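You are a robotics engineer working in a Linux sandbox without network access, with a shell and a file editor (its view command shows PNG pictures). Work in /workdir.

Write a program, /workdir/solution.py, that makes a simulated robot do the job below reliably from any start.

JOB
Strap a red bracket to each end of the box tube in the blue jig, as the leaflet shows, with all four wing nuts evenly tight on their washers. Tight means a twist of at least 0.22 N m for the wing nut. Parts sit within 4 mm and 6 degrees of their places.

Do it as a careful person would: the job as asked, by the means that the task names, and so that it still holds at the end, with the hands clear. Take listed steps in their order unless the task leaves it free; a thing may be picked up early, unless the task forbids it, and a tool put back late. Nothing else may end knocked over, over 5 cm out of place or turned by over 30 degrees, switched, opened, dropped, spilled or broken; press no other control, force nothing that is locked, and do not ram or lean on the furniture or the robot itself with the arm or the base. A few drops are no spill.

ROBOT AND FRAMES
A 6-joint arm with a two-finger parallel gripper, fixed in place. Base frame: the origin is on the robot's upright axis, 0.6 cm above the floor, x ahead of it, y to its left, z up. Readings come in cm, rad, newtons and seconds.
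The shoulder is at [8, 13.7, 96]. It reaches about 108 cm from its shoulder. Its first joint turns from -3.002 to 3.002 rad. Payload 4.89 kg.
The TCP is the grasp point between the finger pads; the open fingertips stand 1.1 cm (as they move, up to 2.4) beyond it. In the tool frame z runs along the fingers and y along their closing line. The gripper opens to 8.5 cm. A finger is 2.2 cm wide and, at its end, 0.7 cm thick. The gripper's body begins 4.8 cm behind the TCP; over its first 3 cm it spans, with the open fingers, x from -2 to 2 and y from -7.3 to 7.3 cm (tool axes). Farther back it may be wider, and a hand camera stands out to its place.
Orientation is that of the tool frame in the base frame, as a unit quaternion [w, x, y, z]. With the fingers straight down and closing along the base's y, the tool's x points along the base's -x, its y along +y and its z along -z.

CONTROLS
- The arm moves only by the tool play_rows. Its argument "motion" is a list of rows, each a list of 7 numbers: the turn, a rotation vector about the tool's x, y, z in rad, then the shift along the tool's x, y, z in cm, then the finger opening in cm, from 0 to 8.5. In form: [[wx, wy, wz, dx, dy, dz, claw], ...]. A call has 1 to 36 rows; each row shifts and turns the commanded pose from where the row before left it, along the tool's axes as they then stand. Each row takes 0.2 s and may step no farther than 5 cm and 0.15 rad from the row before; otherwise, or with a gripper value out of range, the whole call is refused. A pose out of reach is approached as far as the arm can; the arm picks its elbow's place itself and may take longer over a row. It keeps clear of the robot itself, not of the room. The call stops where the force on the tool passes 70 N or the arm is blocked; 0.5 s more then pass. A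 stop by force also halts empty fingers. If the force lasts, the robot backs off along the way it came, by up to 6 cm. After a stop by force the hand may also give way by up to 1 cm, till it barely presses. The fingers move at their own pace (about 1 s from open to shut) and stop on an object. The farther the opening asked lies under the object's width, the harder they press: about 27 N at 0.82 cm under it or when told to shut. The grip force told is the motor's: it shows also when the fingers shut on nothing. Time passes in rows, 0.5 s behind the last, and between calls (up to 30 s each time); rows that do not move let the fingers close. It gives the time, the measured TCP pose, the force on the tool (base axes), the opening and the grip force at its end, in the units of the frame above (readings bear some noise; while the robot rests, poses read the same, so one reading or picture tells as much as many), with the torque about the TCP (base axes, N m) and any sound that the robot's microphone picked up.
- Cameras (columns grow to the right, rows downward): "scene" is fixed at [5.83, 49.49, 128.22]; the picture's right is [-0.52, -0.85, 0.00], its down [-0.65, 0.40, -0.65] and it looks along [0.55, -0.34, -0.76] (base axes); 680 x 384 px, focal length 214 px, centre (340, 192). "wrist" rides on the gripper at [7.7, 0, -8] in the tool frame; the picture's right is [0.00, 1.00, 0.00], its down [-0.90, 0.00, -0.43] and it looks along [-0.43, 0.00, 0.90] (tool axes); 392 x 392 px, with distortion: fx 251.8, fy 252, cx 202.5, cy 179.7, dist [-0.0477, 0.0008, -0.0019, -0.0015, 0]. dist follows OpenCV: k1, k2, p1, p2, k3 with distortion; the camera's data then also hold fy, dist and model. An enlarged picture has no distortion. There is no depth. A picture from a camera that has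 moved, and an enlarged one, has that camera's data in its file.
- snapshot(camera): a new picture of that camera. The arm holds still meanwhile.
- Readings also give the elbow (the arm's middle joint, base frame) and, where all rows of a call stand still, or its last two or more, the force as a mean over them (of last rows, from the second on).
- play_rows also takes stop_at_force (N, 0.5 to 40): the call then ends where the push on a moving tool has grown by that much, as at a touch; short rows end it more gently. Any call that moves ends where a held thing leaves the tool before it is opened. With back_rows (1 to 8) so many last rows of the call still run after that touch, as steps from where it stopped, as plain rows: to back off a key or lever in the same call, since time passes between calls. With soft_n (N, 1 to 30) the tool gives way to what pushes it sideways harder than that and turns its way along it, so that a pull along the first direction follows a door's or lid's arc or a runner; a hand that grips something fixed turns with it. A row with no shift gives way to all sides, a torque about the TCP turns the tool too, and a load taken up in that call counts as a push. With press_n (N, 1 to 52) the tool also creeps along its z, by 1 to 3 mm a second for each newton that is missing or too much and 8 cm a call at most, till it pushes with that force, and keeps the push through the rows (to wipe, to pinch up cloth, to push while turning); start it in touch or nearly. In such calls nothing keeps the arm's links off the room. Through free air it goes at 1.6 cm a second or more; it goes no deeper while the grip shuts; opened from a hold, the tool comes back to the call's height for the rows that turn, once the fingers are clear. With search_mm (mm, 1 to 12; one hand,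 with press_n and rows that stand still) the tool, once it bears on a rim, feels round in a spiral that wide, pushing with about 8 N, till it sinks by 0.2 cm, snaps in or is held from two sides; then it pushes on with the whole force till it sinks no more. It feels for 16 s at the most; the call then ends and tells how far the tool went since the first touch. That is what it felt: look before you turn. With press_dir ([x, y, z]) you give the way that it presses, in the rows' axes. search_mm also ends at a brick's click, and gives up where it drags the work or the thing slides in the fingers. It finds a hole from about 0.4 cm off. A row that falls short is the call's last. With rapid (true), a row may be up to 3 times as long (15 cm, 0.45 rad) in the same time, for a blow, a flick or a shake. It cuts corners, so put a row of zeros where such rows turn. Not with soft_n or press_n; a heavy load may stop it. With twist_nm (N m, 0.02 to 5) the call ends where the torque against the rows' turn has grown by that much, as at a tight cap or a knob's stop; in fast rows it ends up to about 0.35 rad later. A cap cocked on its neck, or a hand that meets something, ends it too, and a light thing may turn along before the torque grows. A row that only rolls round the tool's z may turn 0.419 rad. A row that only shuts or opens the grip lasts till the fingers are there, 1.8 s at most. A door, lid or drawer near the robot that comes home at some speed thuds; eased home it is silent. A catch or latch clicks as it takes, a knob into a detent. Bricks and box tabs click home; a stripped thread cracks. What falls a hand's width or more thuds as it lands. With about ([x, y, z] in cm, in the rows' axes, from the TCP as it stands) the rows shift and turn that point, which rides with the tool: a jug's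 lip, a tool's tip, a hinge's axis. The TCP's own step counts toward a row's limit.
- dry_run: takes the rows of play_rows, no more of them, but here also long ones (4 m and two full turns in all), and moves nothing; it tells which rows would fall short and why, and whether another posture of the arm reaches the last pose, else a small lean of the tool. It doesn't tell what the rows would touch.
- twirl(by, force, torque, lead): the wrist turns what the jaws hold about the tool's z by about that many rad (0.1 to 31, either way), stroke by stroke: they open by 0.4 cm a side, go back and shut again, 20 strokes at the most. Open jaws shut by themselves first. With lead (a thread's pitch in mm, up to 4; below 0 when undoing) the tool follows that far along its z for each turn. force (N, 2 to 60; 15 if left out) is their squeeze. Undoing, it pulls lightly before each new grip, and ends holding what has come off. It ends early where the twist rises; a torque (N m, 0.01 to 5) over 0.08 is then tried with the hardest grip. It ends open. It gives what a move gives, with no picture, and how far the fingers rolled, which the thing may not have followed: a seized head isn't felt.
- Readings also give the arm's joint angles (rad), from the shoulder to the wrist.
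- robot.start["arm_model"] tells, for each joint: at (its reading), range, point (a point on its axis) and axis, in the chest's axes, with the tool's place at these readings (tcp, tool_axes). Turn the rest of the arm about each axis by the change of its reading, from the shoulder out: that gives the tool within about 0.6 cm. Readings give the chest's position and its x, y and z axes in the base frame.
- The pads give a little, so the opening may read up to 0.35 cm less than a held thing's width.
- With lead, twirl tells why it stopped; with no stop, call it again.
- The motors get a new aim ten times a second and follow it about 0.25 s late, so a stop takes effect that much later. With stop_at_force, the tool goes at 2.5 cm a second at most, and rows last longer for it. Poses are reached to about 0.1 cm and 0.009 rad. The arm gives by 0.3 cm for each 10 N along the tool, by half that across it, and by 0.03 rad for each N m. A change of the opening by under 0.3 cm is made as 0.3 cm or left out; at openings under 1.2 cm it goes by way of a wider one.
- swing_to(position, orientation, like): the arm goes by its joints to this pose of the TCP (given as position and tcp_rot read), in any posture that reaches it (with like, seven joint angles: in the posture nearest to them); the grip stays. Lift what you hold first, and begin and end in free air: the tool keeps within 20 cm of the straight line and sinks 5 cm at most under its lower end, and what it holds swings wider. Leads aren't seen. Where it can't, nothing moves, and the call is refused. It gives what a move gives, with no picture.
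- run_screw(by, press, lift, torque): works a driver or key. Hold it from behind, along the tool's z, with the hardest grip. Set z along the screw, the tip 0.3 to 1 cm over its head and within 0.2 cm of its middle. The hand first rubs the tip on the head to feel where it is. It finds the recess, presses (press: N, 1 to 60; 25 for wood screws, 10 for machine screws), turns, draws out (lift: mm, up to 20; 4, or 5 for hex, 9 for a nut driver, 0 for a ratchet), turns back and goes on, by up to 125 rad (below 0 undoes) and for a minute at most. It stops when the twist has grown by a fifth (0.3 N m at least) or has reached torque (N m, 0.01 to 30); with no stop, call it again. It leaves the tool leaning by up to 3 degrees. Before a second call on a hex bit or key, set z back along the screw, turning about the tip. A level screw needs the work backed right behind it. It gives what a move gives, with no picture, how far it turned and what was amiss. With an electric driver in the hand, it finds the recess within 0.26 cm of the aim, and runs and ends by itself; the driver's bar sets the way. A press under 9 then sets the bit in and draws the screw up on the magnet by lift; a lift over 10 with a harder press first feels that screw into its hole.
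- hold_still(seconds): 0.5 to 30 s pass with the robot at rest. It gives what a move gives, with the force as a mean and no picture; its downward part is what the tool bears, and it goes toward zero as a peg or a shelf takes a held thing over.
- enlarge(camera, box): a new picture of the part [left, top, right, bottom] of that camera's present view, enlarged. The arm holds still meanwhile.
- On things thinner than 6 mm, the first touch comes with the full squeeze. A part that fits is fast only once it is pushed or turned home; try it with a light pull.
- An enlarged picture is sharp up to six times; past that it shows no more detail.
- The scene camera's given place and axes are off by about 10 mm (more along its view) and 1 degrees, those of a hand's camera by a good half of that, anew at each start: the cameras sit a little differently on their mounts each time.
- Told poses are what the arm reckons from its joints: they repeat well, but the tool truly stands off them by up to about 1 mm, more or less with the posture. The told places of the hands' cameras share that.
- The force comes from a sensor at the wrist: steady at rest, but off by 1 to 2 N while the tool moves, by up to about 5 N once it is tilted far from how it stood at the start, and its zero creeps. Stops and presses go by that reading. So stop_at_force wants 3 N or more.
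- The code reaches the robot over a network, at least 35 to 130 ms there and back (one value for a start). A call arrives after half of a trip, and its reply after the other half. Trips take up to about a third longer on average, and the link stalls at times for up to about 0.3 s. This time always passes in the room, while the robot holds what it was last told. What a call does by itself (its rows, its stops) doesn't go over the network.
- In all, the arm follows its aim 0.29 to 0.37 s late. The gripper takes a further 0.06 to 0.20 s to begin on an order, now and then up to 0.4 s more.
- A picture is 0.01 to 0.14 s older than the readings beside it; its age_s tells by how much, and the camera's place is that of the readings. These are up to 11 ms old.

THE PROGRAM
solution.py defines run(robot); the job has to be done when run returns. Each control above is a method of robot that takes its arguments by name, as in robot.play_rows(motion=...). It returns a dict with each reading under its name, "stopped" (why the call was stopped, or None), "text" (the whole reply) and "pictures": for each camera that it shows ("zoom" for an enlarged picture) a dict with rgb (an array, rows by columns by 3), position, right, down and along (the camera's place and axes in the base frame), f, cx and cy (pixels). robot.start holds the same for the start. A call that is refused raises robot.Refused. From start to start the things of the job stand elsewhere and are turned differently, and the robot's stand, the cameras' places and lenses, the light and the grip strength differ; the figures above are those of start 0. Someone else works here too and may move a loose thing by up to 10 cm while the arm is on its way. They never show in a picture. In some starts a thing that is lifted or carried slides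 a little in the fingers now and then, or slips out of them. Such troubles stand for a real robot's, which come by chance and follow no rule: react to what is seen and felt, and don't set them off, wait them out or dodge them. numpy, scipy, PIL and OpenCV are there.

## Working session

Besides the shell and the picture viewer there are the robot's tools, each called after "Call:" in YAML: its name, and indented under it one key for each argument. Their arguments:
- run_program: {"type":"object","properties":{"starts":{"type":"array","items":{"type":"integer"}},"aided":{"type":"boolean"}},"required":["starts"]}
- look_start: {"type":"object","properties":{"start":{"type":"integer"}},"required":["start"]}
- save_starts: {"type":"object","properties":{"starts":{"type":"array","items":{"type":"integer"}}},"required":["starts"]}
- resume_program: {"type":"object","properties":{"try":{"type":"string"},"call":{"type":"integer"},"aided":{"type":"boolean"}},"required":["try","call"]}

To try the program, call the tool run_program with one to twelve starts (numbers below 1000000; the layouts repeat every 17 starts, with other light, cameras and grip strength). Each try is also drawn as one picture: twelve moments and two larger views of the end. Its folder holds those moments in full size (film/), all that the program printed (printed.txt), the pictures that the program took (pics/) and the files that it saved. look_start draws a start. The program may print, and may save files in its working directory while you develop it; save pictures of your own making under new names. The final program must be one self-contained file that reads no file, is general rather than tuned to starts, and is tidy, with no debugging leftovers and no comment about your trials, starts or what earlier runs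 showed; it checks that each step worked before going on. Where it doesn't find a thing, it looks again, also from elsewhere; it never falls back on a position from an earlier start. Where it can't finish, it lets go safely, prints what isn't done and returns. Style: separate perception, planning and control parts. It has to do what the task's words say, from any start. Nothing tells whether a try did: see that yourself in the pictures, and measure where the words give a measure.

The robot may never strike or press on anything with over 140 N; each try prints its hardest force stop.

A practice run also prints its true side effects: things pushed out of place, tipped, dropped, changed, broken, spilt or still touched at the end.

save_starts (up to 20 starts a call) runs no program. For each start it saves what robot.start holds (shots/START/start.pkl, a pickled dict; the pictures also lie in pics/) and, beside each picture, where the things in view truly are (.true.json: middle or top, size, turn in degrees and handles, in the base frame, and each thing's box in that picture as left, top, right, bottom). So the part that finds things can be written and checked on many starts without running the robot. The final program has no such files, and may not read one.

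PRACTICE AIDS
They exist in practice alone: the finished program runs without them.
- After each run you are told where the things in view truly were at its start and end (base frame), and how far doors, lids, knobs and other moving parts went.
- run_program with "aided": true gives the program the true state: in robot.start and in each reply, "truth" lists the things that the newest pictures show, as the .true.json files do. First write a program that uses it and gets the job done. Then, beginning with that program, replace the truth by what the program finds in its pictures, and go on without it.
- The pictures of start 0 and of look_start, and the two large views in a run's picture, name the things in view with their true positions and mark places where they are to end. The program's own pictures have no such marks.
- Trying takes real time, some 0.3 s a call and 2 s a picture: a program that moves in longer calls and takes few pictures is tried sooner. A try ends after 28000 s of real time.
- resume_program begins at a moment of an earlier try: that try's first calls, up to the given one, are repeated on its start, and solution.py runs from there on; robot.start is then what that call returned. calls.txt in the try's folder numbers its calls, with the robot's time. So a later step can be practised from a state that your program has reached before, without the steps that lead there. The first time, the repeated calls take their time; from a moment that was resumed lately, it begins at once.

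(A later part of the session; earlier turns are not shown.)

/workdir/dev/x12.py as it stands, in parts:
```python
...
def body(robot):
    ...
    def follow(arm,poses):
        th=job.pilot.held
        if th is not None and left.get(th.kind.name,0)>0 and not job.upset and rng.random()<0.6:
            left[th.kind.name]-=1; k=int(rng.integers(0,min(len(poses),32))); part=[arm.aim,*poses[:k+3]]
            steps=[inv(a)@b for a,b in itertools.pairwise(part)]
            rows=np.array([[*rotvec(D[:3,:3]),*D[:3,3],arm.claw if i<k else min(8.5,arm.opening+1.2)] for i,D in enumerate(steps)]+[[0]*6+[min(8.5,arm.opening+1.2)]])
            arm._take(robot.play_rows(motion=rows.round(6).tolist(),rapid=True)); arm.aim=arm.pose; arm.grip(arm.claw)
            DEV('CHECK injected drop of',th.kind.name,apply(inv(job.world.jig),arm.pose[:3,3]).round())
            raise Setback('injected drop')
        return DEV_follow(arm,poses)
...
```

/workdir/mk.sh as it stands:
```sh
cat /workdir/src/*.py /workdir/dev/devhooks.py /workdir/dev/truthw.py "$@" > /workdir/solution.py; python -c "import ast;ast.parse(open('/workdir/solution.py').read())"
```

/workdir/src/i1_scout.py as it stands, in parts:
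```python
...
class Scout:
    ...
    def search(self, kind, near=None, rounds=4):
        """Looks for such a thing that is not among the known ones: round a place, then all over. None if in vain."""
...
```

```bash
cd /workdir; for s in 71 89 80 81 66 67; do echo "== $s"; python dev/brief.py 041_start$s | grep -E "SETBACK|rough| T0|real" | cut -c1-330; done
```

```text
== 71
1@63 220s: rough hop wing nut 3.172 [ 0.  0. -1.] l.75 g3.12 nut.61/90
6@76 402s: Lstrap strap.55/92 [(42,50,0.78,1.8)] l.53 g0.75 stopped in row 9: the held thing left the tool; the commanded pose is now the SETBACK the strap is caught on something strap.56/92 strap.58/92 batten board.71
17@180 1005s: washer.86 LRnut strap.61/0 [(6,65,3.76,3.3)] l.67 g3.69 stopped in row 10: the held thing left the tool; the commanded pose is now th SETBACK a move was cut short (stopped in row 10: the held thing left t nut.62/123 nut.64/123
25@241 1660s: T0.02@0.2 T0.03@0.2 T0.02@0.2 T0.01@0.2
26@241 1725s: T0.39@-0.4 T0.40@-0.4 T0.36@-0.4 T0.38@-0.3
27@241 1786s: T0.51@-0.5 T0.48@-0.4 T0.43@-0.4 T0.44@-0.3
28@241 1833s: T0.46@-0.5 T0.52@-0.5
30@247 1878s: real 1975.586 cpu 224.640
== 89
1@61 226s: [(40,36,3.8,1.4)] l.75 stopped in row 2: the held thing left the tool; the commanded pose is now the stopped in row 2: the held thing left the tool; the commanded pose is now the g0.00 SETBACK the fingers did not get the wing nut
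6@85 434s: Rstrap peg board.91 [(2,2,0.25,0.5),(42,50,0.78,1.8)] l.53 g0.24 stopped in row 4: the held thing left the tool; the commanded pose is now the SETBACK a move was cut short (stopped in row 4: the held thing left th strap.24/88 strap.62/92 peg board.92
9@110 642s: tube [(0,0,4.0,0.2)] l.18 SETBACK the tube has been moved
18@194 1130s: washer.89 LFnut [(10,66,3.8,1.9)] l.60 g3.77 stopped in row 3: the held thing left the tool; the commanded pose is now the SETBACK the wing nut is caught on something nut.18/93 nut.69/0
20@214 1323s: washer.86 RRnut strap.57/0 rough hop wing nut 3.261 [ 0.447  0.272 -0.853] l.66 g1.27
23@240 1560s: washer.89 RFnut rough hop wing nut 1.908 [ 0.369 -0.124 -0.921] l.71 g0.96 stopped in row 5: the held thing left the tool; the commanded pose is now the SETBACK the wing nut slipped out of the fingers nut.69/90 nut.71/90 peg board.82
24@251 1616s: washer.87 RFnut rough hop wing nut 3.431 [ 0.371 -0.117 -0.921] l.73 g1.56
26@264 1780s: T0.00@0.2 T0.04@0.2 T0.01@0.2 T0.03@0.2
27@264 1847s: T0.17@-0.5 T0.38@-0.4 T0.33@-0.4 T0.37@-0.4
28@264 1908s: T0.47@-0.7 T0.44@-0.4 T0.46@-0.4 T0.38@-0.4
29@264 1953s: T0.43@-0.7 T0.41@-0.4 T0.37@-0.4 T0.39@-0.4
31@270 2020s: real 2251.595 cpu 289.464
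== 80
2@67 295s: rough hop wing nut 2.960 [ 0.  0. -1.] l.69 g2.92 nut.61/90
19@189 1297s: washer.80 RRnut strap.57/0 [(20,56,3.8,1.5)] l.50 SETBACK the wing nut has been moved
24@228 1681s: T0.03@0.2 T0.06@0.2 T0.03@0.2 T0.04@0.2
25@228 1746s: T0.37@-0.4 T0.48@-0.4 T0.17@-0.5 T0.42@-0.4
26@228 1813s: T0.47@-0.4 T0.47@-0.4 T0.45@-0.6 T0.55@-0.4
27@228 1859s: T0.45@-0.6 T0.52@-0.4
29@234 1906s: real 2022.225 cpu 208.592
== 81
1@63 228s: [(16,17,3.8,1.3),(53,56,3.8,2.8)] l.66 g3.76 stopped in row 14: the held thing left the tool; the commanded pose is now th SETBACK a move was cut short (stopped in row 14: the held thing left t nut.04/66 nut.71/90
3@77 371s: rough hop wing nut 1.873 [ 0.  0. -1.] l.67 g1.88 nut.65/90
9@101 617s: tube [(0,0,4.0,0.2)] l.82 g4.00 h.91 stopped in row 4: the held thing left the tool; the commanded pose is now the SETBACK a move was cut short (stopped in row 4: the held thing left th tube.88
23@217 1517s: washer.85 RFnut [(10,10,3.76,1.1)] l.75 g0.00 SETBACK the fingers did not get the wing nut
25@239 1746s: T0.03@0.2 T0.04@0.2 T0.05@0.2 T0.04@0.2
26@239 1813s: T0.19@-0.4 T0.41@-0.4 T0.34@-0.4 T0.39@-0.3
27@239 1870s: T0.50@-0.5 T0.48@-0.4 T0.46@-0.4 T0.43@-0.3
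28@239 1913s: T0.45@-0.5 T0.42@-0.4 T0.46@-0.4 T0.38@-0.3
30@245 1976s: real 2082.051 cpu 288.547
== 66
15@162 942s: washer.89 LFnut [(50,26,3.8,1.9)] l.05 SETBACK the wing nut has been moved
21@211 1455s: washer.90 RFnut rough hop wing nut 3.110 [ 0.  0. -1.] l.73 g1.60
24@231 1687s: T0.01@0.2 T0.02@0.2 T0.08@0.2 T0.13@0.2
25@231 1753s: T0.28@-0.4 T0.26@-0.5 T0.34@-0.4 T0.44@-0.0
26@231 1813s: T0.43@-0.5 T0.44@-0.5 T0.39@-0.4 T0.39@-0.1
27@231 1857s: T0.51@-0.6 T0.38@-0.5 T0.41@-0.4 T0.39@-0.1
29@237 1923s: real 2038.355 cpu 230.728
== 67
22@220 1581s: T0.03@0.2 T0.05@0.2 T0.02@0.2 T0.05@0.2
23@220 1646s: T0.39@-0.4 T0.25@-0.4 T0.32@-0.4 T0.37@-0.4
24@220 1709s: T0.42@-0.4 T0.38@-0.5 T0.39@-0.5 T0.45@-0.5
25@220 1756s: T0.37@-0.4 T0.38@-0.5 T0.36@-0.5 T0.37@-0.5
27@226 1821s: real 2022.209 cpu 205.633
```

View /workdir/runs/041_start89/film.png

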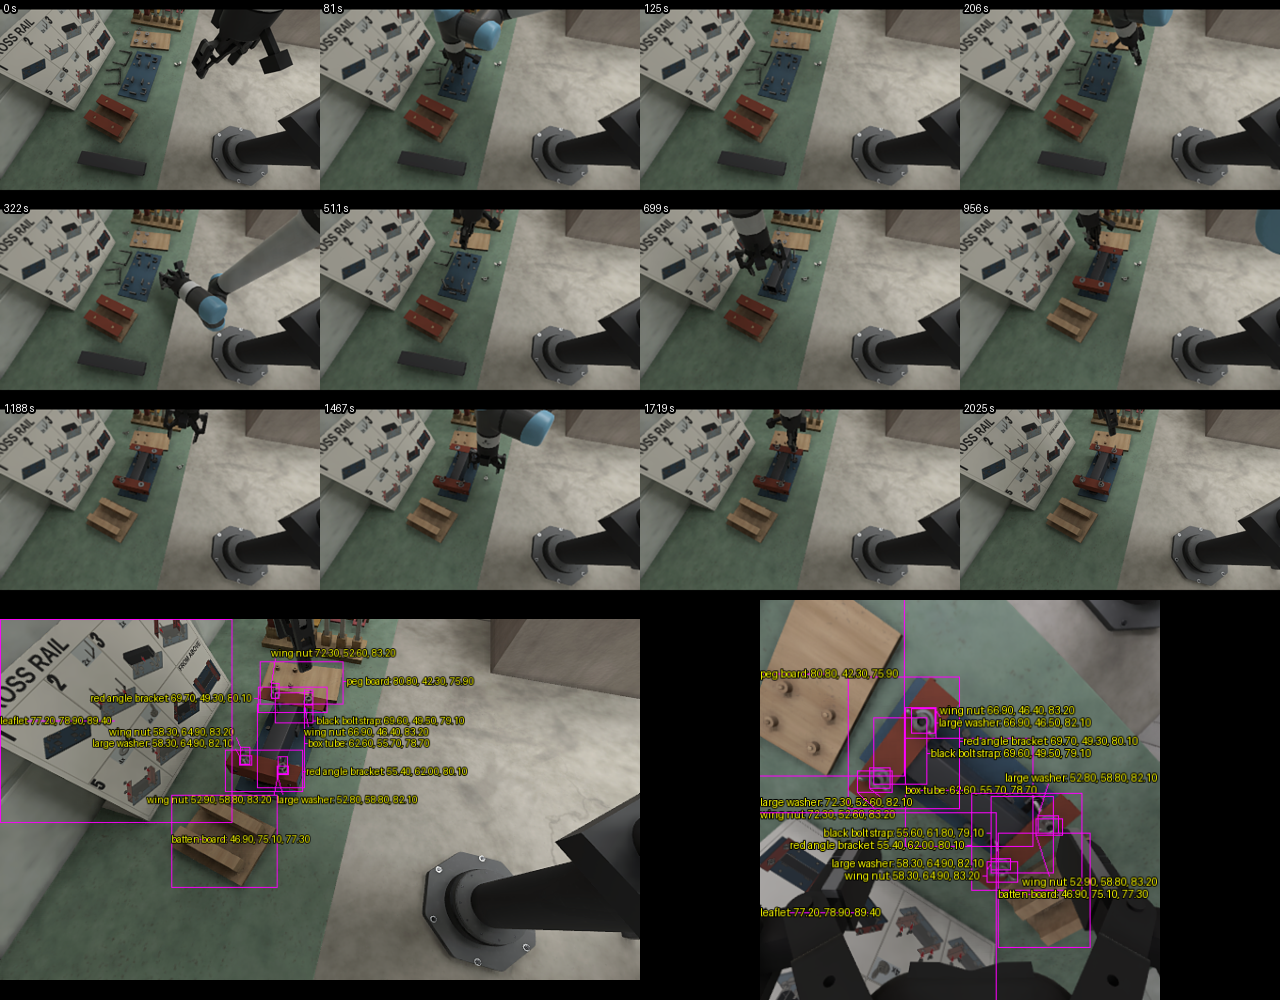

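```bash
cd /workdir && sed -i "s/^DEV_DROPS=.*/DEV_DROPS={'bracket':2,'washer':3,'wing nut':4}; DEV_UPTO=13/; s/rng.random()<0.6/rng.random()<(0.35 if th.kind is NUT else 0.6)/" dev/x12.py && sh mk.sh dev/x12.py
```

```text
(no output)
```

Call:
run_program:
  starts: [0,2,5,6,8,10,12,14]
  aided: true

```text
start 0: the program ran to its end; ended at 1897 s after 1045 calls; force stops 0; side effects: none; picture: runs/042_start0/film.png
truly, at the start (base frame, cm): box tube middle [35.3, 80.0, 76.4], turned -171.0 degrees; black bolt strap middle [73.2, 66.7, 73.9], turned -49.0 degrees; red angle bracket middle [47.4, 70.9, 77.2], turned -122.0 degrees; large washer middle [78.8, 36.9, 75.7], turned -138.0 degrees; black bolt strap middle [82.4, 53.2, 73.9], turned -62.0 degrees; red angle bracket middle [53.7, 66.8, 77.2], turned -122.0 degrees; large washer middle [82.6, 40.2, 75.7], turned -138.0 degrees; wing nut middle [80.6, 54.5, 74.4], turned -105.0 degrees; wing nut middle [79.9, 47.2, 74.4], turned 150.0 degrees; wing nut middle [68.5, 35.6, 74.2], turned -12.0 degrees; square picket middle [82.6, 16.1, 84.1], turned -51.0 degrees; square picket middle [86.1, 19.0, 84.1], turned -51.0 degrees; square picket middle [89.5, 21.8, 84.1], turned -51.0 degrees; peg board middle [79.0, 33.0, 74.7], turned -48.0 degrees; square picket middle [93.0, 24.7, 84.1], turned -51.0 degrees
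truly, at the end (base frame, cm): box tube middle [65.9, 52.2, 77.5], turned 129.0 degrees; black bolt strap middle [60.0, 59.4, 77.9], turned 38.0 degrees; red angle bracket middle [72.1, 44.7, 78.9], turned 39.0 degrees; large washer middle [56.7, 56.9, 80.9], turned -44.0 degrees; large washer middle [68.7, 42.3, 80.9], turned -47.0 degrees; black bolt strap middle [71.9, 45.0, 77.9], turned -141.0 degrees; red angle bracket middle [59.9, 59.5, 78.9], turned -142.0 degrees; large washer middle [63.2, 61.9, 80.9], turned -49.0 degrees; large washer middle [75.1, 47.5, 80.9], turned -132.0 degrees; wing nut middle [56.8, 56.9, 82.4], turned 67.0 degrees; wing nut middle [68.7, 42.4, 82.4], turned -128.0 degrees; wing nut middle [75.1, 47.5, 82.4], turned -125.0 degrees; wing nut middle [63.2, 61.9, 82.5], turned 7.0 degrees; peg board middle [79.0, 33.0, 74.7], turned -48.0 degrees; square picket middle [82.6, 16.1, 84.1], turned -51.0 degrees; square picket middle [86.1, 19.0, 84.1], turned -51.0 degrees
Setback: the strap has been moved.
Setback: the strap has been moved.
Setback: injected drop.
Setback: injected drop.
Setback: injected drop.
Setback: the wing nut slipped out of the fingers.
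Setback: the wing nut slipped out of the fingers.
Setback: injected drop.
Setback: injected drop.
Setback: injected drop.
Setback: injected drop.
Setback: the wing nut has been moved.
['the left rear wing nut is not tight', 'the left front wing nut is not tight', 'the right rear wing nut is not tight', 'the right front wing nut is not tight']

start 2: the program ran to its end; ended at 2905 s after 1406 calls; force stops 0; side effects: none; picture: runs/042_start2/film.png
truly, at the start (base frame, cm): box tube middle [30.1, 75.3, 77.4], turned 145.0 degrees; black bolt strap middle [68.0, 59.4, 74.9], turned -22.0 degrees; red angle bracket middle [42.2, 61.8, 78.2], turned -139.0 degrees; large washer middle [80.1, 35.0, 76.7], turned -131.0 degrees; large washer middle [84.6, 31.1, 76.7], turned -131.0 degrees; black bolt strap middle [77.4, 50.6, 74.9], turned -43.0 degrees; red angle bracket middle [47.2, 56.1, 78.2], turned -139.0 degrees; large washer middle [83.3, 38.8, 76.7], turned -131.0 degrees; large washer middle [87.9, 34.9, 76.7], turned -131.0 degrees; wing nut middle [62.6, 24.8, 75.2], turned 169.0 degrees; wing nut middle [94.8, 38.8, 75.2], turned -168.0 degrees; wing nut middle [72.3, 19.9, 75.2], turned 2.0 degrees; wing nut middle [61.5, 33.0, 75.2], turned -9.0 degrees; batten board middle [44.3, 59.4, 77.1], turned -49.0 degrees; leaflet middle [78.0, 70.1, 89.1], turned -45.0 degrees
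truly, at the end (base frame, cm): box tube middle [62.7, 47.4, 78.4], turned 134.0 degrees; black bolt strap middle [56.1, 54.1, 78.8], turned 44.0 degrees; red angle bracket middle [69.3, 40.6, 79.8], turned 44.0 degrees; large washer middle [53.1, 51.2, 81.8], turned -69.0 degrees; large washer middle [72.1, 43.6, 81.8], turned 23.0 degrees; black bolt strap middle [69.1, 40.7, 78.8], turned -136.0 degrees; red angle bracket middle [55.8, 54.2, 79.8], turned -136.0 degrees; large washer middle [59.0, 56.9, 81.8], turned -115.0 degrees; large washer middle [66.2, 37.9, 81.8], turned -121.0 degrees; wing nut middle [53.1, 51.3, 83.3], turned 67.0 degrees; wing nut middle [66.2, 37.9, 83.3], turned -137.0 degrees; wing nut middle [72.1, 43.6, 83.3], turned -127.0 degrees; wing nut middle [59.0, 57.0, 83.3], turned 67.0 degrees; peg board middle [80.7, 31.1, 75.7], turned -41.0 degrees; batten board middle [44.5, 59.2, 77.1], turned -49.0 degrees; leaflet middle [78.0, 70.1, 89.1], turned -45.0 degrees
Setback: the strap is caught on something.
Setback: injected drop.
Setback: injected drop.
Setback: the bracket has been moved.
Setback: the bracket does not sit in the fingers as it should.
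Setback: the bracket has been moved.
Setback: the bracket does not sit in the fingers as it should.
Setback: injected drop.
Setback: injected drop.
Setback: injected drop.
Setback: injected drop.
Setback: a move was cut short (stopped in row 6: the held thing left the tool; the commanded pose is now the measured one).
Setback: injected drop.
Setback: injected drop.
Setback: injected drop.
Setback: the wing nut is caught on something.
['the left rear wing nut is not tight', 'the left front wing nut is not tight', 'the right rear wing nut is not tight', 'the right front wing nut is not tight']

start 5: the program ran to its end; ended at 8621 s after 2926 calls; force stops 0; side effects: rail bracket0 on the floor; picture: runs/042_start5/film.png
truly, at the start (base frame, cm): box tube middle [20.4, 83.5, 76.6], turned 54.0 degrees; black bolt strap middle [54.9, 62.9, 74.1], turned -42.0 degrees; red angle bracket middle [28.6, 63.4, 77.4], turned -115.0 degrees; large washer middle [70.2, 44.2, 75.9], turned -131.0 degrees; large washer middle [74.7, 40.2, 75.9], turned -131.0 degrees; black bolt strap middle [64.7, 55.6, 74.1], turned -35.0 degrees; red angle bracket middle [35.4, 60.2, 77.4], turned -115.0 degrees; large washer middle [73.5, 47.9, 75.9], turned -131.0 degrees; large washer middle [78.0, 44.0, 75.9], turned -131.0 degrees; wing nut middle [54.9, 36.9, 74.5], turned -83.0 degrees; wing nut middle [69.9, 50.3, 74.4], turned -154.0 degrees; wing nut middle [65.8, 54.7, 74.5], turned -172.0 degrees; wing nut middle [56.7, 26.0, 74.5], turned 132.0 degrees; batten board middle [31.4, 62.1, 76.3], turned -25.0 degrees
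truly, at the end (base frame, cm): box tube middle [50.8, 50.6, 77.7], turned 143.0 degrees; black bolt strap middle [43.3, 56.2, 78.1], turned 53.0 degrees; large washer middle [70.2, 44.1, 75.9], turned -131.0 degrees; large washer middle [74.8, 40.2, 75.9], turned -131.0 degrees; black bolt strap middle [58.3, 45.0, 78.1], turned -127.0 degrees; red angle bracket middle [43.1, 56.2, 79.1], turned -126.0 degrees; large washer middle [73.5, 47.9, 75.9], turned -131.0 degrees; large washer middle [78.1, 43.9, 75.9], turned -131.0 degrees; wing nut middle [49.2, 37.1, 74.7], turned -5.0 degrees; wing nut middle [54.5, 34.0, 74.7], turned 134.0 degrees; wing nut middle [43.1, 41.9, 74.7], turned -6.0 degrees; wing nut middle [56.7, 26.0, 74.5], turned 132.0 degrees; leaflet middle [65.1, 73.3, 88.4], turned -35.0 degrees; batten board middle [25.3, 65.5, 76.3], turned 36.0 degrees; peg board middle [70.9, 40.3, 74.9], turned -41.0 degrees
Setback: injected drop.
Setback: injected drop.
Setback: injected drop.
Setback: injected drop.
Setback: the strap is caught on something.
Setback: injected drop.
Setback: a bracket is not where it was.
Setback: the bracket has been moved.
Setback: a bracket is not where it was.
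Setback: injected drop.
Setback: no clear way for the bracket.
Setback: no clear way for the bracket.
Setback: no clear way for the bracket.
Setback: the fingers did not get the bracket.
Setback: the bracket has been moved.
Setback: a bracket is not where it was.
Setback: the bracket has been moved.
Setback: a bracket is not where it was.
Setback: the bracket has been moved.
Setback: a bracket is not where it was.
Setback: the bracket has been moved.
Setback: a bracket is not where it was.
Setback: the bracket has been moved.
Setback: a bracket is not where it was.
Setback: the fingers did not get the bracket.
Setback: a bracket is not where it was.
Setback: the fingers did not get the bracket.
Setback: a bracket is not where it was.
Setback: the bracket has been moved.
Setback: a bracket is not where it was.
Setback: the fingers did not get the bracket.
Setback: a bracket is not where it was.
Setback: the bracket has been moved.
Setback: a bracket is not where it was.
Setback: the bracket has been moved.
Setback: a bracket is not where it was.
Setback: the bracket has been moved.
Setback: a bracket is not where it was.
['the right bracket is not in its place', 'the left rear washer is not in its place', 'the left front washer is not in its place', 'the right rear washer is not in its place', 'the right front washer is not in its place', 'the left rear wing nut is not in its place', 'the left front wing nut is not in its place', 'the right rear wing nut is not in its place', 'the right front wing nut is not in its place']
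 "solution.py", line 2520, in DEV_run
    try: body(DEV_Robot(robot))
         ~~~~^^^^^^^^^^^^^^^^^^
  File "solution.py", line 2581, in body
    try: job.do()
         ~~~~~~^^
  File "solution.py", line 2315, in do
    if not self.persist(self.advance, self.TRIES * len(self.seats)):
           ~~~~~~~~~~~~^^^^^^^^^^^^^^^^^^^^^^^^^^^^^^^^^^^^^^^^^^^^
  File "solution.py", line 2331, in persist
    if step():
       ~~~~^^
  File "solution.py", line 2372, in advance
    raise Impasse(f"the {seat.name} could not be put in place")
<run_path>.Impasse: the right bracket could not be put in place

start 6: the program ran to its end; ended at 2660 s after 1228 calls; force stops 0; side effects: none; picture: runs/042_start6/film.png
truly, at the start (base frame, cm): box tube middle [39.7, 73.7, 76.9], turned -140.0 degrees; black bolt strap middle [59.0, 54.2, 74.4], turned -40.0 degrees; red angle bracket middle [43.1, 64.7, 77.7], turned -144.0 degrees; large washer middle [68.1, 23.5, 76.2], turned -129.0 degrees; large washer middle [72.8, 19.7, 76.2], turned -129.0 degrees; black bolt strap middle [67.2, 44.4, 74.4], turned -55.0 degrees; red angle bracket middle [47.5, 58.7, 77.7], turned -144.0 degrees; large washer middle [71.3, 27.3, 76.2], turned -129.0 degrees; large washer middle [75.9, 23.5, 76.2], turned -129.0 degrees; wing nut middle [70.6, 39.8, 74.7], turned -60.0 degrees; wing nut middle [68.3, 46.0, 74.7], turned 21.0 degrees; wing nut middle [70.3, 34.0, 74.7], turned 36.0 degrees; wing nut middle [50.9, 43.0, 75.4], turned -119.0 degrees; batten board middle [45.0, 62.2, 76.6], turned -54.0 degrees; leaflet middle [67.2, 63.4, 88.6], turned -48.0 degrees
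truly, at the end (base frame, cm): box tube middle [54.5, 39.1, 77.9], turned 133.0 degrees; black bolt strap middle [48.3, 45.9, 78.4], turned 42.0 degrees; red angle bracket middle [48.2, 46.1, 79.3], turned -137.0 degrees; large washer middle [45.2, 43.1, 81.3], turned 42.0 degrees; large washer middle [57.9, 29.4, 81.3], turned -30.0 degrees; black bolt strap middle [60.9, 32.2, 78.4], turned 43.0 degrees; red angle bracket middle [61.1, 32.0, 79.3], turned 43.0 degrees; large washer middle [51.3, 48.6, 81.3], turned -59.0 degrees; large washer middle [63.8, 35.0, 81.3], turned -72.0 degrees; wing nut middle [63.9, 35.0, 82.8], turned -130.0 degrees; wing nut middle [57.9, 29.4, 82.8], turned -133.0 degrees; wing nut middle [45.2, 43.1, 82.8], turned 63.0 degrees; wing nut middle [51.3, 48.6, 82.8], turned 63.0 degrees; peg board middle [68.8, 19.6, 75.2], turned -39.0 degrees; leaflet middle [67.2, 63.4, 88.6], turned -48.0 degrees; batten board middle [44.9, 62.3, 76.6], turned -54.0 degrees
Setback: injected drop.
Setback: injected drop.
Setback: injected drop.
Setback: injected drop.
Setback: a move was cut short (stopped in row 13: the held thing left the tool; the commanded pose is now the measured one).
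Setback: the strap is caught on something.
Setback: the strap is caught on something.
Setback: injected drop.
Setback: injected drop.
Setback: the bracket does not sit in the fingers as it should.
Setback: a move was cut short (None).
Setback: injected drop.
Setback: injected drop.
Setback: injected drop.
Setback: the wing nut is caught on something.
['the left rear wing nut is not tight', 'the left front wing nut is not tight', 'the right rear wing nut is not tight', 'the right front wing nut is not tight']

start 8: the program ran to its end; ended at 6030 s after 2407 calls; force stops 0; side effects: rail nut3 on the floor; picture: runs/042_start8/film.png
truly, at the start (base frame, cm): box tube middle [30.5, 84.6, 76.1], turned 68.0 degrees; black bolt strap middle [65.2, 68.3, 73.6], turned -54.0 degrees; red angle bracket middle [49.0, 79.0, 76.9], turned -130.0 degrees; large washer middle [72.9, 36.1, 75.4], turned -142.0 degrees; black bolt strap middle [74.4, 60.0, 73.6], turned -58.0 degrees; red angle bracket middle [54.8, 74.2, 76.9], turned -130.0 degrees; large washer middle [76.9, 39.2, 75.4], turned -142.0 degrees; wing nut middle [58.0, 40.0, 73.8], turned -86.0 degrees; wing nut middle [82.5, 54.9, 74.1], turned -161.0 degrees; wing nut middle [65.3, 42.4, 74.6], turned -76.0 degrees; wing nut middle [85.0, 46.8, 74.0], turned -83.0 degrees; square picket middle [76.3, 17.8, 83.8], turned -51.0 degrees; square picket middle [79.8, 20.7, 83.8], turned -51.0 degrees; square picket middle [83.3, 23.5, 83.8], turned -51.0 degrees; square picket middle [86.8, 26.4, 83.8], turned -51.0 degrees; peg board middle [72.8, 32.2, 74.4], turned -52.0 degrees
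truly, at the end (base frame, cm): box tube middle [59.8, 54.1, 77.2], turned 129.0 degrees; black bolt strap middle [54.0, 61.2, 77.6], turned 39.0 degrees; red angle bracket middle [65.9, 46.8, 78.6], turned 40.0 degrees; large washer middle [50.9, 58.6, 80.6], turned -14.0 degrees; large washer middle [62.6, 44.2, 80.6], turned -132.0 degrees; black bolt strap middle [65.7, 46.9, 77.6], turned 40.0 degrees; red angle bracket middle [53.9, 61.4, 78.6], turned -141.0 degrees; large washer middle [57.2, 63.7, 80.6], turned 129.0 degrees; large washer middle [68.8, 49.5, 80.6], turned 168.0 degrees; wing nut middle [50.8, 58.6, 82.1], turned 72.0 degrees; wing nut middle [68.8, 49.5, 82.1], turned -122.0 degrees; wing nut middle [57.2, 63.8, 82.1], turned -107.0 degrees; wing nut middle [54.3, -16.5, -0.1], turned 87.0 degrees; leaflet middle [77.3, 76.4, 87.8], turned -50.0 degrees; peg board middle [72.8, 32.2, 74.4], turned -52.0 degrees; batten board middle [50.8, 77.6, 75.8], turned -42.0 degrees
Setback: injected drop.
Setback: injected drop.
Setback: the right bracket would not go into its place.
Setback: the right bracket would not go into its place.
Setback: the washer has been moved.
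Setback: the fingers did not get the washer.
Setback: the fingers met something on their way round the bracket.
Setback: the fingers did not get the washer.
Setback: injected drop.
Setback: the fingers did not get the washer.
Setback: the fingers did not get the washer.
Setback: the fingers did not get the washer.
Setback: the fingers did not get the washer.
Setback: injected drop.
Setback: injected drop.
Setback: injected drop.
Setback: injected drop.
Setback: the wing nut has been moved.
Setback: there is no way to get hold of the wing nut.
Setback: the wing nut has been moved.
Setback: a wing nut is not where it was.
Setback: the wing nut has been moved.
Setback: a wing nut is not where it was.
Setback: the wing nut has been moved.
Setback: the wing nut has been moved.
Setback: the wing nut has been moved.
Setback: there is no way to get hold of the wing nut.
Setback: there is no way to get hold of the wing nut.
Setback: a wing nut is not where it was.
['the right front wing nut is not in its place', 'the left rear wing nut is not tight', 'the left front wing nut is not tight', 'the right rear wing nut is not tight']
581, in body
    try: job.do()
         ~~~~~~^^
  File "solution.py", line 2315, in do
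    if not self.persist(self.advance, self.TRIES * len(self.seats)):
           ~~~~~~~~~~~~^^^^^^^^^^^^^^^^^^^^^^^^^^^^^^^^^^^^^^^^^^^^
  File "solution.py", line 2331, in persist
    if step():
       ~~~~^^
  File "solution.py", line 2374, in advance
    self.fill(seat)
    ~~~~~~~~~^^^^^^
  File "solution.py", line 2407, in fill
    thing = self.fetch(seat)
  File "solution.py", line 2430, in fetch
    raise Impasse(f"no loose {seat.kind.name} was found")
<run_path>.Impasse: no loose wing nut was found

start 10: the program ran to its end; ended at 5296 s after 2107 calls; force stops 0; side effects: rail nut2 on the floor; picture: runs/042_start10/film.png
truly, at the start (base frame, cm): box tube middle [14.1, 82.3, 76.5], turned 57.0 degrees; black bolt strap middle [49.4, 74.5, 74.0], turned -26.0 degrees; red angle bracket middle [26.3, 74.4, 77.3], turned -105.0 degrees; large washer middle [65.4, 49.9, 75.8], turned -117.0 degrees; large washer middle [70.8, 47.3, 75.8], turned -117.0 degrees; black bolt strap middle [59.8, 66.0, 74.0], turned -39.0 degrees; red angle bracket middle [33.5, 72.4, 77.3], turned -105.0 degrees; large washer middle [67.6, 54.4, 75.8], turned -117.0 degrees; large washer middle [73.0, 51.7, 75.8], turned -117.0 degrees; wing nut middle [72.7, 39.8, 74.3], turned 176.0 degrees; wing nut middle [56.8, 61.8, 74.5], turned 165.0 degrees; wing nut middle [66.8, 65.1, 74.3], turned 1.0 degrees; wing nut middle [79.4, 54.3, 74.3], turned -123.0 degrees; batten board middle [29.3, 73.6, 76.2], turned -15.0 degrees
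truly, at the end (base frame, cm): box tube middle [48.1, 57.9, 77.5], turned -31.0 degrees; black bolt strap middle [40.1, 62.8, 78.0], turned 59.0 degrees; red angle bracket middle [56.4, 52.9, 78.9], turned 59.0 degrees; large washer middle [38.0, 59.3, 80.9], turned 92.0 degrees; large washer middle [54.0, 49.6, 80.9], turned 71.0 degrees; black bolt strap middle [56.1, 53.1, 78.0], turned -121.0 degrees; red angle bracket middle [39.9, 63.0, 78.9], turned -122.0 degrees; large washer middle [42.2, 66.4, 80.9], turned 43.0 degrees; large washer middle [58.2, 56.6, 80.9], turned -20.0 degrees; wing nut middle [38.0, 59.3, 82.4], turned -100.0 degrees; wing nut middle [58.3, 56.6, 82.4], turned -113.0 degrees; wing nut middle [42.2, 66.3, 82.4], turned -99.0 degrees; peg board middle [67.0, 46.4, 74.8], turned -27.0 degrees; leaflet middle [61.1, 82.1, 88.2], turned -32.0 degrees; batten board middle [29.4, 73.6, 76.2], turned -15.0 degrees; bar stand middle [82.5, 40.3, 75.7], turned -31.0 degrees
Setback: injected drop.
Setback: injected drop.
Setback: the bracket has been moved.
Setback: the bracket has been moved.
Setback: injected drop.
Setback: the fingers did not get the washer.
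Setback: the fingers did not get the washer.
Setback: the fingers did not get the washer.
Setback: injected drop.
Setback: injected drop.
Setback: the fingers did not get the washer.
Setback: the fingers did not get the washer.
Setback: the fingers did not get the washer.
Setback: the fingers did not get the washer.
Setback: the washer slipped out of the fingers.
Setback: the fingers did not get the washer.
Setback: the fingers did not get the washer.
Setback: the fingers did not get the washer.
Setback: the fingers did not get the washer.
Setback: the fingers did not get the washer.
Setback: injected drop.
Setback: a wing nut is not where it was.
Setback: injected drop.
Setback: there is no way to get hold of the wing nut.
Setback: a wing nut is not where it was.
Setback: injected drop.
Setback: injected drop.
Setback: the wing nut has been moved.
Setback: a wing nut is not where it was.
['the right front wing nut is not in its place', 'the left rear wing nut is not tight', 'the left front wing nut is not tight', 'the right rear wing nut is not tight']
581, in body
    try: job.do()
         ~~~~~~^^
  File "solution.py", line 2315, in do
    if not self.persist(self.advance, self.TRIES * len(self.seats)):
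           ~~~~~~~~~~~~^^^^^^^^^^^^^^^^^^^^^^^^^^^^^^^^^^^^^^^^^^^^
  File "solution.py", line 2331, in persist
    if step():
       ~~~~^^
  File "solution.py", line 2374, in advance
    self.fill(seat)
    ~~~~~~~~~^^^^^^
  File "solution.py", line 2407, in fill
    thing = self.fetch(seat)
  File "solution.py", line 2430, in fetch
    raise Impasse(f"no loose {seat.kind.name} was found")
<run_path>.Impasse: no loose wing nut was found

start 12: the program ran to its end; ended at 1788 s after 752 calls; force stops 0; side effects: rail bracket0 on the floor; picture: runs/042_start12/film.png
truly, at the start (base frame, cm): box tube middle [24.4, 78.7, 76.5], turned 111.0 degrees; black bolt strap middle [57.0, 68.5, 74.0], turned -62.0 degrees; red angle bracket middle [33.2, 63.4, 77.3], turned -133.0 degrees; large washer middle [72.7, 41.3, 75.8], turned -135.0 degrees; large washer middle [76.9, 37.0, 75.8], turned -135.0 degrees; black bolt strap middle [70.7, 55.7, 74.0], turned -48.0 degrees; red angle bracket middle [38.6, 58.3, 77.3], turned -133.0 degrees; large washer middle [76.2, 44.8, 75.8], turned -135.0 degrees; large washer middle [80.5, 40.5, 75.8], turned -135.0 degrees; wing nut middle [56.3, 50.9, 75.0], turned -122.0 degrees; wing nut middle [62.0, 38.3, 74.5], turned 99.0 degrees; wing nut middle [71.3, 33.8, 75.6], turned 101.0 degrees; wing nut middle [67.3, 42.9, 74.3], turned -50.0 degrees; batten board middle [35.5, 61.3, 76.2], turned -43.0 degrees
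truly, at the end (base frame, cm): box tube middle [55.0, 51.6, 77.6], turned 134.0 degrees; black bolt strap middle [48.4, 58.3, 78.0], turned 44.0 degrees; red angle bracket middle [-10.9, 54.9, 1.4], turned -139.0 degrees; large washer middle [72.7, 41.3, 75.8], turned -135.0 degrees; large washer middle [76.9, 37.0, 75.8], turned -135.0 degrees; black bolt strap middle [61.4, 44.9, 78.0], turned -135.0 degrees; red angle bracket middle [48.2, 58.6, 79.0], turned -136.0 degrees; large washer middle [76.2, 44.8, 75.8], turned -135.0 degrees; large washer middle [80.5, 40.5, 75.8], turned -135.0 degrees; wing nut middle [46.3, 38.7, 74.5], turned -105.0 degrees; wing nut middle [53.0, 38.0, 74.3], turned 104.0 degrees; wing nut middle [71.3, 33.8, 75.6], turned 101.0 degrees; wing nut middle [44.8, 45.2, 74.5], turned -136.0 degrees; batten board middle [33.0, 63.7, 76.2], turned -33.0 degrees; leaflet middle [69.2, 75.7, 88.2], turned -48.0 degrees; peg board middle [73.0, 37.4, 74.8], turned -45.0 degrees
Setback: injected drop.
Setback: injected drop.
Setback: injected drop.
Setback: the fingers did not get the bracket.
Setback: injected drop.
Setback: a bracket is not where it was.
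['the right bracket is not in its place', 'the left rear washer is not in its place', 'the left front washer is not in its place', 'the right rear washer is not in its place', 'the right front washer is not in its place', 'the left rear wing nut is not in its place', 'the left front wing nut is not in its place', 'the right rear wing nut is not in its place', 'the right front wing nut is not in its place']
2581, in body
    try: job.do()
         ~~~~~~^^
  File "solution.py", line 2315, in do
    if not self.persist(self.advance, self.TRIES * len(self.seats)):
           ~~~~~~~~~~~~^^^^^^^^^^^^^^^^^^^^^^^^^^^^^^^^^^^^^^^^^^^^
  File "solution.py", line 2331, in persist
    if step():
       ~~~~^^
  File "solution.py", line 2374, in advance
    self.fill(seat)
    ~~~~~~~~~^^^^^^
  File "solution.py", line 2407, in fill
    thing = self.fetch(seat)
  File "solution.py", line 2430, in fetch
    raise Impasse(f"no loose {seat.kind.name} was found")
<run_path>.Impasse: no loose bracket was found

start 14: the program ran to its end; ended at 1537 s after 747 calls; force stops 0; side effects: rail nut1 on the floor; picture: runs/042_start14/film.png
truly, at the start (base frame, cm): box tube middle [33.9, 76.0, 77.1], turned 72.0 degrees; black bolt strap middle [71.7, 59.8, 74.6], turned -47.0 degrees; red angle bracket middle [53.9, 71.3, 77.9], turned -156.0 degrees; large washer middle [83.7, 28.8, 76.4], turned -134.0 degrees; large washer middle [88.0, 24.6, 76.4], turned -134.0 degrees; black bolt strap middle [80.5, 50.4, 74.6], turned -46.0 degrees; red angle bracket middle [57.0, 64.5, 77.9], turned -156.0 degrees; large washer middle [87.1, 32.4, 76.4], turned -134.0 degrees; large washer middle [91.5, 28.3, 76.4], turned -134.0 degrees; wing nut middle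 [78.0, 55.7, 74.9], turned -142.0 degrees; wing nut middle [80.9, 45.3, 76.2], turned 83.0 degrees; wing nut middle [84.0, 19.9, 76.1], turned 148.0 degrees; wing nut middle [73.6, 29.4, 74.9], turned 94.0 degrees
truly, at the end (base frame, cm): box tube middle [68.5, 45.3, 78.1], turned 133.0 degrees; black bolt strap middle [62.2, 52.1, 78.6], turned 43.0 degrees; red angle bracket middle [79.1, 33.5, 76.4], turned 42.0 degrees; black bolt strap middle [74.8, 38.5, 78.6], turned -137.0 degrees; red angle bracket middle [62.1, 52.2, 79.5], turned -138.0 degrees; wing nut middle [59.7, 36.9, 75.1], turned 97.0 degrees; wing nut middle [83.7, 20.0, 76.1], turned 148.0 degrees; wing nut middle [64.5, 32.6, 74.9], turned 133.0 degrees; peg board middle [84.1, 24.9, 75.4], turned -44.0 degrees; square picket middle [94.0, 16.3, 84.8], turned -47.0 degrees; square picket middle [97.3, 19.3, 84.8], turned -47.0 degrees; square picket middle [90.6, 13.2, 84.8], turned -47.0 degrees; railing post middle [101.1, 22.9, 83.8], turned -47.0 degrees; square picket middle [87.3, 10.2, 84.8], turned -47.0 degrees; bar stand middle [96.7, 18.8, 76.3], turned -47.0 degrees; railing post middle [105.7, 27.1, 83.8], turned -47.0 degrees
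Setback: injected drop.
Setback: injected drop.
Setback: injected drop.
Setback: injected drop.
Setback: a move was cut short (stopped in row 3: the held thing left the tool; the commanded pose is now the measured one).
Setback: the fingers did not get the bracket.
Setback: a move was cut short (None).
Setback: the bracket is caught on something.
Setback: the fingers did not get the bracket.
Setback: a move was cut short (None).
Setback: a move was cut short (stopped in row 28: the held thing left the tool; the commanded pose is now the measured one).
['the right bracket is not in its place', 'the left rear washer is not in its place', 'the left front washer is not in its place', 'the right rear washer is not in its place', 'the right front washer is not in its place', 'the left rear wing nut is not in its place', 'the left front wing nut is not in its place', 'the right rear wing nut is not in its place', 'the right front wing nut is not in its place']
            lambda eye: suits(eye, apart, shown)):
            ^^^^^^^^^^^^^^^^^^^^^^^^^^^^^^^^^^^^^
  File "solution.py", line 1768, in view
    poses = self.pilot.space().viewpoints(self.eye.mount, target, distances, np.radians(elevations),
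                                          ahead + np.radians(azimuths), self.arm.aim)
  File "solution.py", line 1301, in viewpoints
    found.append((0.5 * rank + np.abs(self.kin.inverse(T) - q0) @ (1, 1, 1, 1, 1, 0.5), T))
                                      ~~~~~~~~~~~~~~~~~~~~^~~~
TypeError: unsupported operand type(s) for -: 'float' and 'NoneType'
```

```bash
cd /workdir; for s in 0 2 5 6 8 10 12 14; do echo "== $s"; python - <<E
import re
L=open('runs/042_start$s/log.txt').read().split('\n')
for i,l in enumerate(L):
    if 'injected drop of' in l:
        kind=re.search(r'of (.*) \[',l)[1]; nxt=''
        for m in L[i+1:]:
            if '] state' in m: break
            x=re.search(r'examine '+kind+r' (0\.\d+) at (\[.*?\])',m)
            if x and float(x[1])>0.5: nxt=x[2]; break
        print(l.split('of ')[1],'->',nxt,end='; ')
print()
E
done; python dev/brief.py 042_start14 | cut -c1-300 | tail -22
```

```text
== 0
washer [-9.  4. 11.] -> [-9.37  4.02  6.64]; washer [26.  5. 15.] -> [25.91  5.45  1.5 ]; washer [ 9. -4. 14.] -> [  8.27 -16.28  -0.7 ]; wing nut [-35.  -6.   5.] -> [-32.75  -3.89   0.04]; wing nut [-33.  -5.   6.] -> [-33.17  -8.51   0.22]; wing nut [-9.  4. 11.] -> [-8.95  1.43  7.58]; wing nut [-9.  4. 12.] -> [-9.23  4.11  8.31]; 
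== 2
bracket [-13.  -2.  12.] -> [-32.38  -5.16   1.1 ]; bracket [-42. -12.  19.] -> [-40.62 -10.48   3.13]; washer [21.  9. 14.] -> [20.62  8.91  1.5 ]; washer [23.  4. 15.] -> [27.08  4.5   1.5 ]; washer [ 9.  4. 11.] -> [9.29 4.08 6.68]; wing nut [  0. -13.   5.] -> [  0.17 -14.72   0.04]; wing nut [ 9.  4. 12.] -> [8.23 2.85 7.72]; wing nut [ 9.  4. 12.] -> [19.59  7.15  1.73]; wing nut [ -1. -12.   4.] -> [  0.28 -13.07   0.22]; 
== 5
wing nut [  4. -10.   6.] -> [10.57 -6.2   0.81]; wing nut [  0. -12.   5.] -> [ -0.23 -12.48   0.22]; wing nut [11.  0.  7.] -> [14.82  6.79  0.04]; wing nut [ -1. -12.   4.] -> [ -1.29 -11.73   0.22]; bracket [-11.  -0.  12.] -> [-21.76  -2.7    2.3 ]; bracket [-40. -12.  11.] -> ; 
== 6
wing nut [ 5. -3.  7.] -> [5.5  7.77 0.04]; wing nut [ 9. -1. 10.] -> [11.74  4.09  0.84]; wing nut [ 4. -8.  7.] -> [ 0.58 -3.59  0.69]; wing nut [  7. -10.   5.] -> [ 8.21 -0.01  0.84]; bracket [-13.   3.  13.] -> [-10.4    8.75   1.75]; bracket [-26.  -0.  19.] -> [-31.66  -9.64   1.1 ]; washer [-9.  4. 11.] -> [-9.34  4.1   6.69]; washer [26.  5. 14.] -> [25.96  5.12  1.5 ]; washer [ 9.  4. 11.] -> [9.36 4.16 6.68]; 
== 8
bracket [10.  1. 17.] -> [-2.31 11.22 -0.17]; bracket [-36. -11.  12.] -> [-30.61  -3.27   1.1 ]; washer [-8. 13. 12.] -> [-8.21 13.39 -0.7 ]; washer [-6. 11. 12.] -> [ 2.14 12.34 -0.7 ]; wing nut [-9.  4. 12.] -> [-8.44  2.88  7.68]; wing nut [21. 14. 13.] -> [19.67 12.13  0.04]; wing nut [  1. -15.  15.] -> [ 5.64 -3.09 10.39]; 
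== 10
bracket [-11.   1.  12.] -> [-13.66   5.16   2.05]; bracket [-41. -12.  10.] -> [-45.03  -8.43   1.1 ]; washer [-9.  4. 11.] -> [-11.1    3.85   6.62]; washer [-10.   4.  11.] -> [-9.41  4.17  6.62]; washer [-8. -4. 15.] -> [ -2.45 -11.41  -0.7 ]; wing nut [-9.  4. 12.] -> [-10.97   4.59   0.84]; wing nut [ -0. -11.  16.] -> [ 8.8  -3.42  7.42]; wing nut [-6. -6. 16.] -> [  1.34 -15.33  -0.11]; wing nut [ -8. -15.  12.] -> [ -6.62 -14.86   0.22]; 
== 12
wing nut [-0. -5.  6.] -> [-2.91 -1.46  0.84]; wing nut [  1. -12.   4.] -> [ 0.59 -9.31  0.22]; bracket [-10.   0.  13.] -> [-27.77  -7.95   3.  ]; bracket [-33. -12.  16.] -> [-16.75  -1.07   1.1 ]; 
== 14
wing nut [  9. -10.   5.] -> [10.48 -9.47  0.04]; wing nut [8. 0. 7.] -> [5.25 6.1  0.84]; bracket [-13.   1.  13.] -> [-16.69   1.02   1.1 ]; bracket [-29.  -7.  20.] -> [-31.65  -9.25   1.63]; 
1@66 238s: [(6,65,3.76,3.3)] l.65 g3.68 nut.66/0
2@70 285s: [(1,1,2.0,1.7),(6,65,3.76,3.3)] l.67 g2.00 CHECK injected drop of wing nut [  9. -10.   5.] SETBACK injected drop nut.63/90
3@74 330s: strap.51/92 [(1,64,3.8,2.4)] l.67 g3.77 CHECK injected drop of wing nut [8. 0. 7.] SETBACK injected drop nut.13!3.55/105 nut.65/90 nut.70/90 strap.60/92
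4@93 444s: rough hop wing nut 3.254 [ 0.  0. -1.] l.76 g3.28 nut.67/90
5@97 493s: nut.64/90 [(1,1,2.0,1.5),(6,65,3.76,3.3)] l.65 g1.96 nut.69/90
6@104 546s:
7@104 546s: Lstrap [(2,2,0.25,0.8),(42,50,0.78,1.8)] l.45 g0.24
8@105 580s: Lstrap strap.51/92 [(42,50,0.78,1.8)] l.47 g0.76 h.64 h.66 H0.44 h.67 H0.01 strap.66/0
9@115 648s: Rstrap [(2,2,0.25,0.5),(42,50,0.78,1.8)] l.55 g0.24
10@116 684s: Rstrap strap.53/92 [(42,50,0.78,1.8)] l.50 g0.76 h.65 h.67 H-0.03 strap.67/0
11@125 749s: tube [(0,0,4.0,0.2)] l.87 g4.00 h.93 h.81 H0.01 tube.74
12@131 793s: Lbracket strap.65/0 [(0,0,3.8,1.0)] l.90 g3.79 h.90 CHECK injected drop of bracket [-13.   1.  13.] SETBACK injected drop bracket.76 bracket.78 batten board.76!2.09 nut.17!13.04/58 nut.62/90
13@154 919s: tube.76 Lbracket strap.66/0 [(40,50,0.3,3.3),(30,60,3.8,2.7)] l.84 g0.28 heard: thud CHECK injected drop of bracket [-29.  -7.  20.] SETBACK injected drop bracket.69 bracket.70 batten board.54!2.09 bracket.28!7.84 bracket.87 nut.05!30.27/62 nut.26!41.90/92 nut.26!32.45/55 nut.09!28.51/2
14@197 1203s: Lbracket [(45,50,0.3,1.9),(50,40,3.8,2.4)] l.80 g0.28
15@198 1244s: Lbracket bracket.73 [(50,40,3.8,2.4)] l.76 g3.79 h.71 h.72 H0.02 h.70 bracket.75
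16@208 1304s: Rbracket strap.65/0 [(8,46,5.37,3.4)] l.81 g5.36 h.84 stopped in row 3: the held thing left the tool; the commanded pose is now the SETBACK a move was cut short (stopped in row 3: the held thing left th bracket.88 bracket.84 batten board.50!2.09
17@222 1374s: Rbracket rough hop bracket 4.808 [ 0.378  0.095 -0.921] l.84 stopped in row 2: the held thing left the tool; the commanded pose is now the g0.00 SETBACK the fingers did not get the bracket
18@223 1400s: Rbracket SETBACK a move was cut short (None)
19@223 1406s: Rbracket bracket.86 rough hop bracket 5.088 [ 0.24   0.061 -0.969] l.84 g0.84 stopped in row 4: the held thing left the tool; the commanded pose is now the SETBACK the bracket is caught on something bracket.85 batten board.50!2.09
20@233 1463s: Rbracket rough hop bracket 5.088 [ 0.24   0.061 -0.969] l.83 stopped in row 2: the held thing left the tool; the commanded pose is now the g0.00 SETBACK the fingers did not get the bracket
21@234 1490s: Rbracket SETBACK a move was cut short (None)
22@234 1497s: Rbracket bracket.82 [(8,46,5.37,3.8)] l.81 g5.36 h.85 stopped in row 28: the held thing left the tool; the commanded pose is now th SETBACK a move was cut short (stopped in row 28: the held thing left t out of reach, approached as far as the arm can: row 1 (row 1: joint 3 at its  Trace
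```

```bash
cd /workdir && for s in 0 2 5 6 8 10 12 14; do tail -1 runs/042_start$s/log.txt; ls -l --time-style=full-iso runs/042_start$s/film.png | cut -c30-80; done; tail -42 runs/042_start14/log.txt | grep -v '^ ' | cut -c1-420; python dev/brief.py 042_start12 | cut -c1-420 | tail -9
```

```text
[339|1045] real 2108.484 cpu 311.800
068 1970-01-01 00:00:00.000000000 +0000 runs/042_st
[468|1406] real 4185.273 cpu 1036.135
250 1970-01-01 00:00:00.000000000 +0000 runs/042_st
[1280|2926] real 20128.578 cpu 13940.835
491 1970-01-01 00:00:00.000000000 +0000 runs/042_st
[389|1228] real 3636.904 cpu 918.791
859 1970-01-01 00:00:00.000000000 +0000 runs/042_st
[902|2407] real 7743.890 cpu 2907.439
708 1970-01-01 00:00:00.000000000 +0000 runs/042_st
[756|2107] real 6936.257 cpu 2333.571
461 1970-01-01 00:00:00.000000000 +0000 runs/042_st
[270|752] real 4478.832 cpu 1698.114
489 1970-01-01 00:00:00.000000000 +0000 runs/042_st
[239|747] real 2297.168 cpu 520.971
875 1970-01-01 00:00:00.000000000 +0000 runs/042_st
TypeError: unsupported operand type(s) for -: 'float' and 'NoneType'

During handling of the above exception, another exception occurred:

Traceback (most recent call last):
TypeError: unsupported operand type(s) for -: 'float' and 'NoneType'

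[239|747] real 2297.168 cpu 520.971
12@122 769s: Lbracket strap.59/0 [(0,0,3.8,0.6)] l.85 g3.80 h.86 CHECK injected drop of bracket [-10.   0.  13.] SETBACK injected drop bracket.32!12.45 bracket.79 batten board.34!2.12 batten board.52!2.11
13@142 906s: tube.72 Lbracket strap.62/0 rough hop bracket 3.973 [ 0.389  0.009 -0.921] l.79 stopped in row 2: the held thing left the tool; the commanded pose is now the g0.00 SETBACK the fingers did not get the bracket
14@149 939s: Lbracket bracket.46!6.74 bracket.20!5.59 bracket.68 batten board.66!2.11 [(40,50,0.3,4.0),(30,60,3.8,2.7)] l.70 g0.29
15@165 1104s: Lbracket bracket.67 [(30,60,3.8,2.7)] l.64 g3.80 h.63 heard: thud CHECK injected drop of bracket [-33. -12.  16.] SETBACK injected drop bracket.10!17.00 bracket.71 batten board.61!2.10
16@182 1208s: Lbracket [(20,70,0.3,4.5),(60,30,3.8,2.5)] l.82 g0.29
17@183 1244s: Lbracket bracket.64 [(60,30,3.8,2.5)] l.87 g3.80 h.90 h.92 H0.09 h.89 bracket.77
18@193 1299s: Rbracket strap.63/0 bracket.31!20.15 bracket.37!3.54 bracket.40!2.96 bracket.38!3.79 bracket.36!3.24 bracket.40!3.72 SETBACK a bracket is not where it was
19@225 1564s: Rbracket bracket.36!3.24 bracket.38!3.44
20@270 1767s: Traceback (most recent call last): real 4478.832 cpu 1698.114
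```

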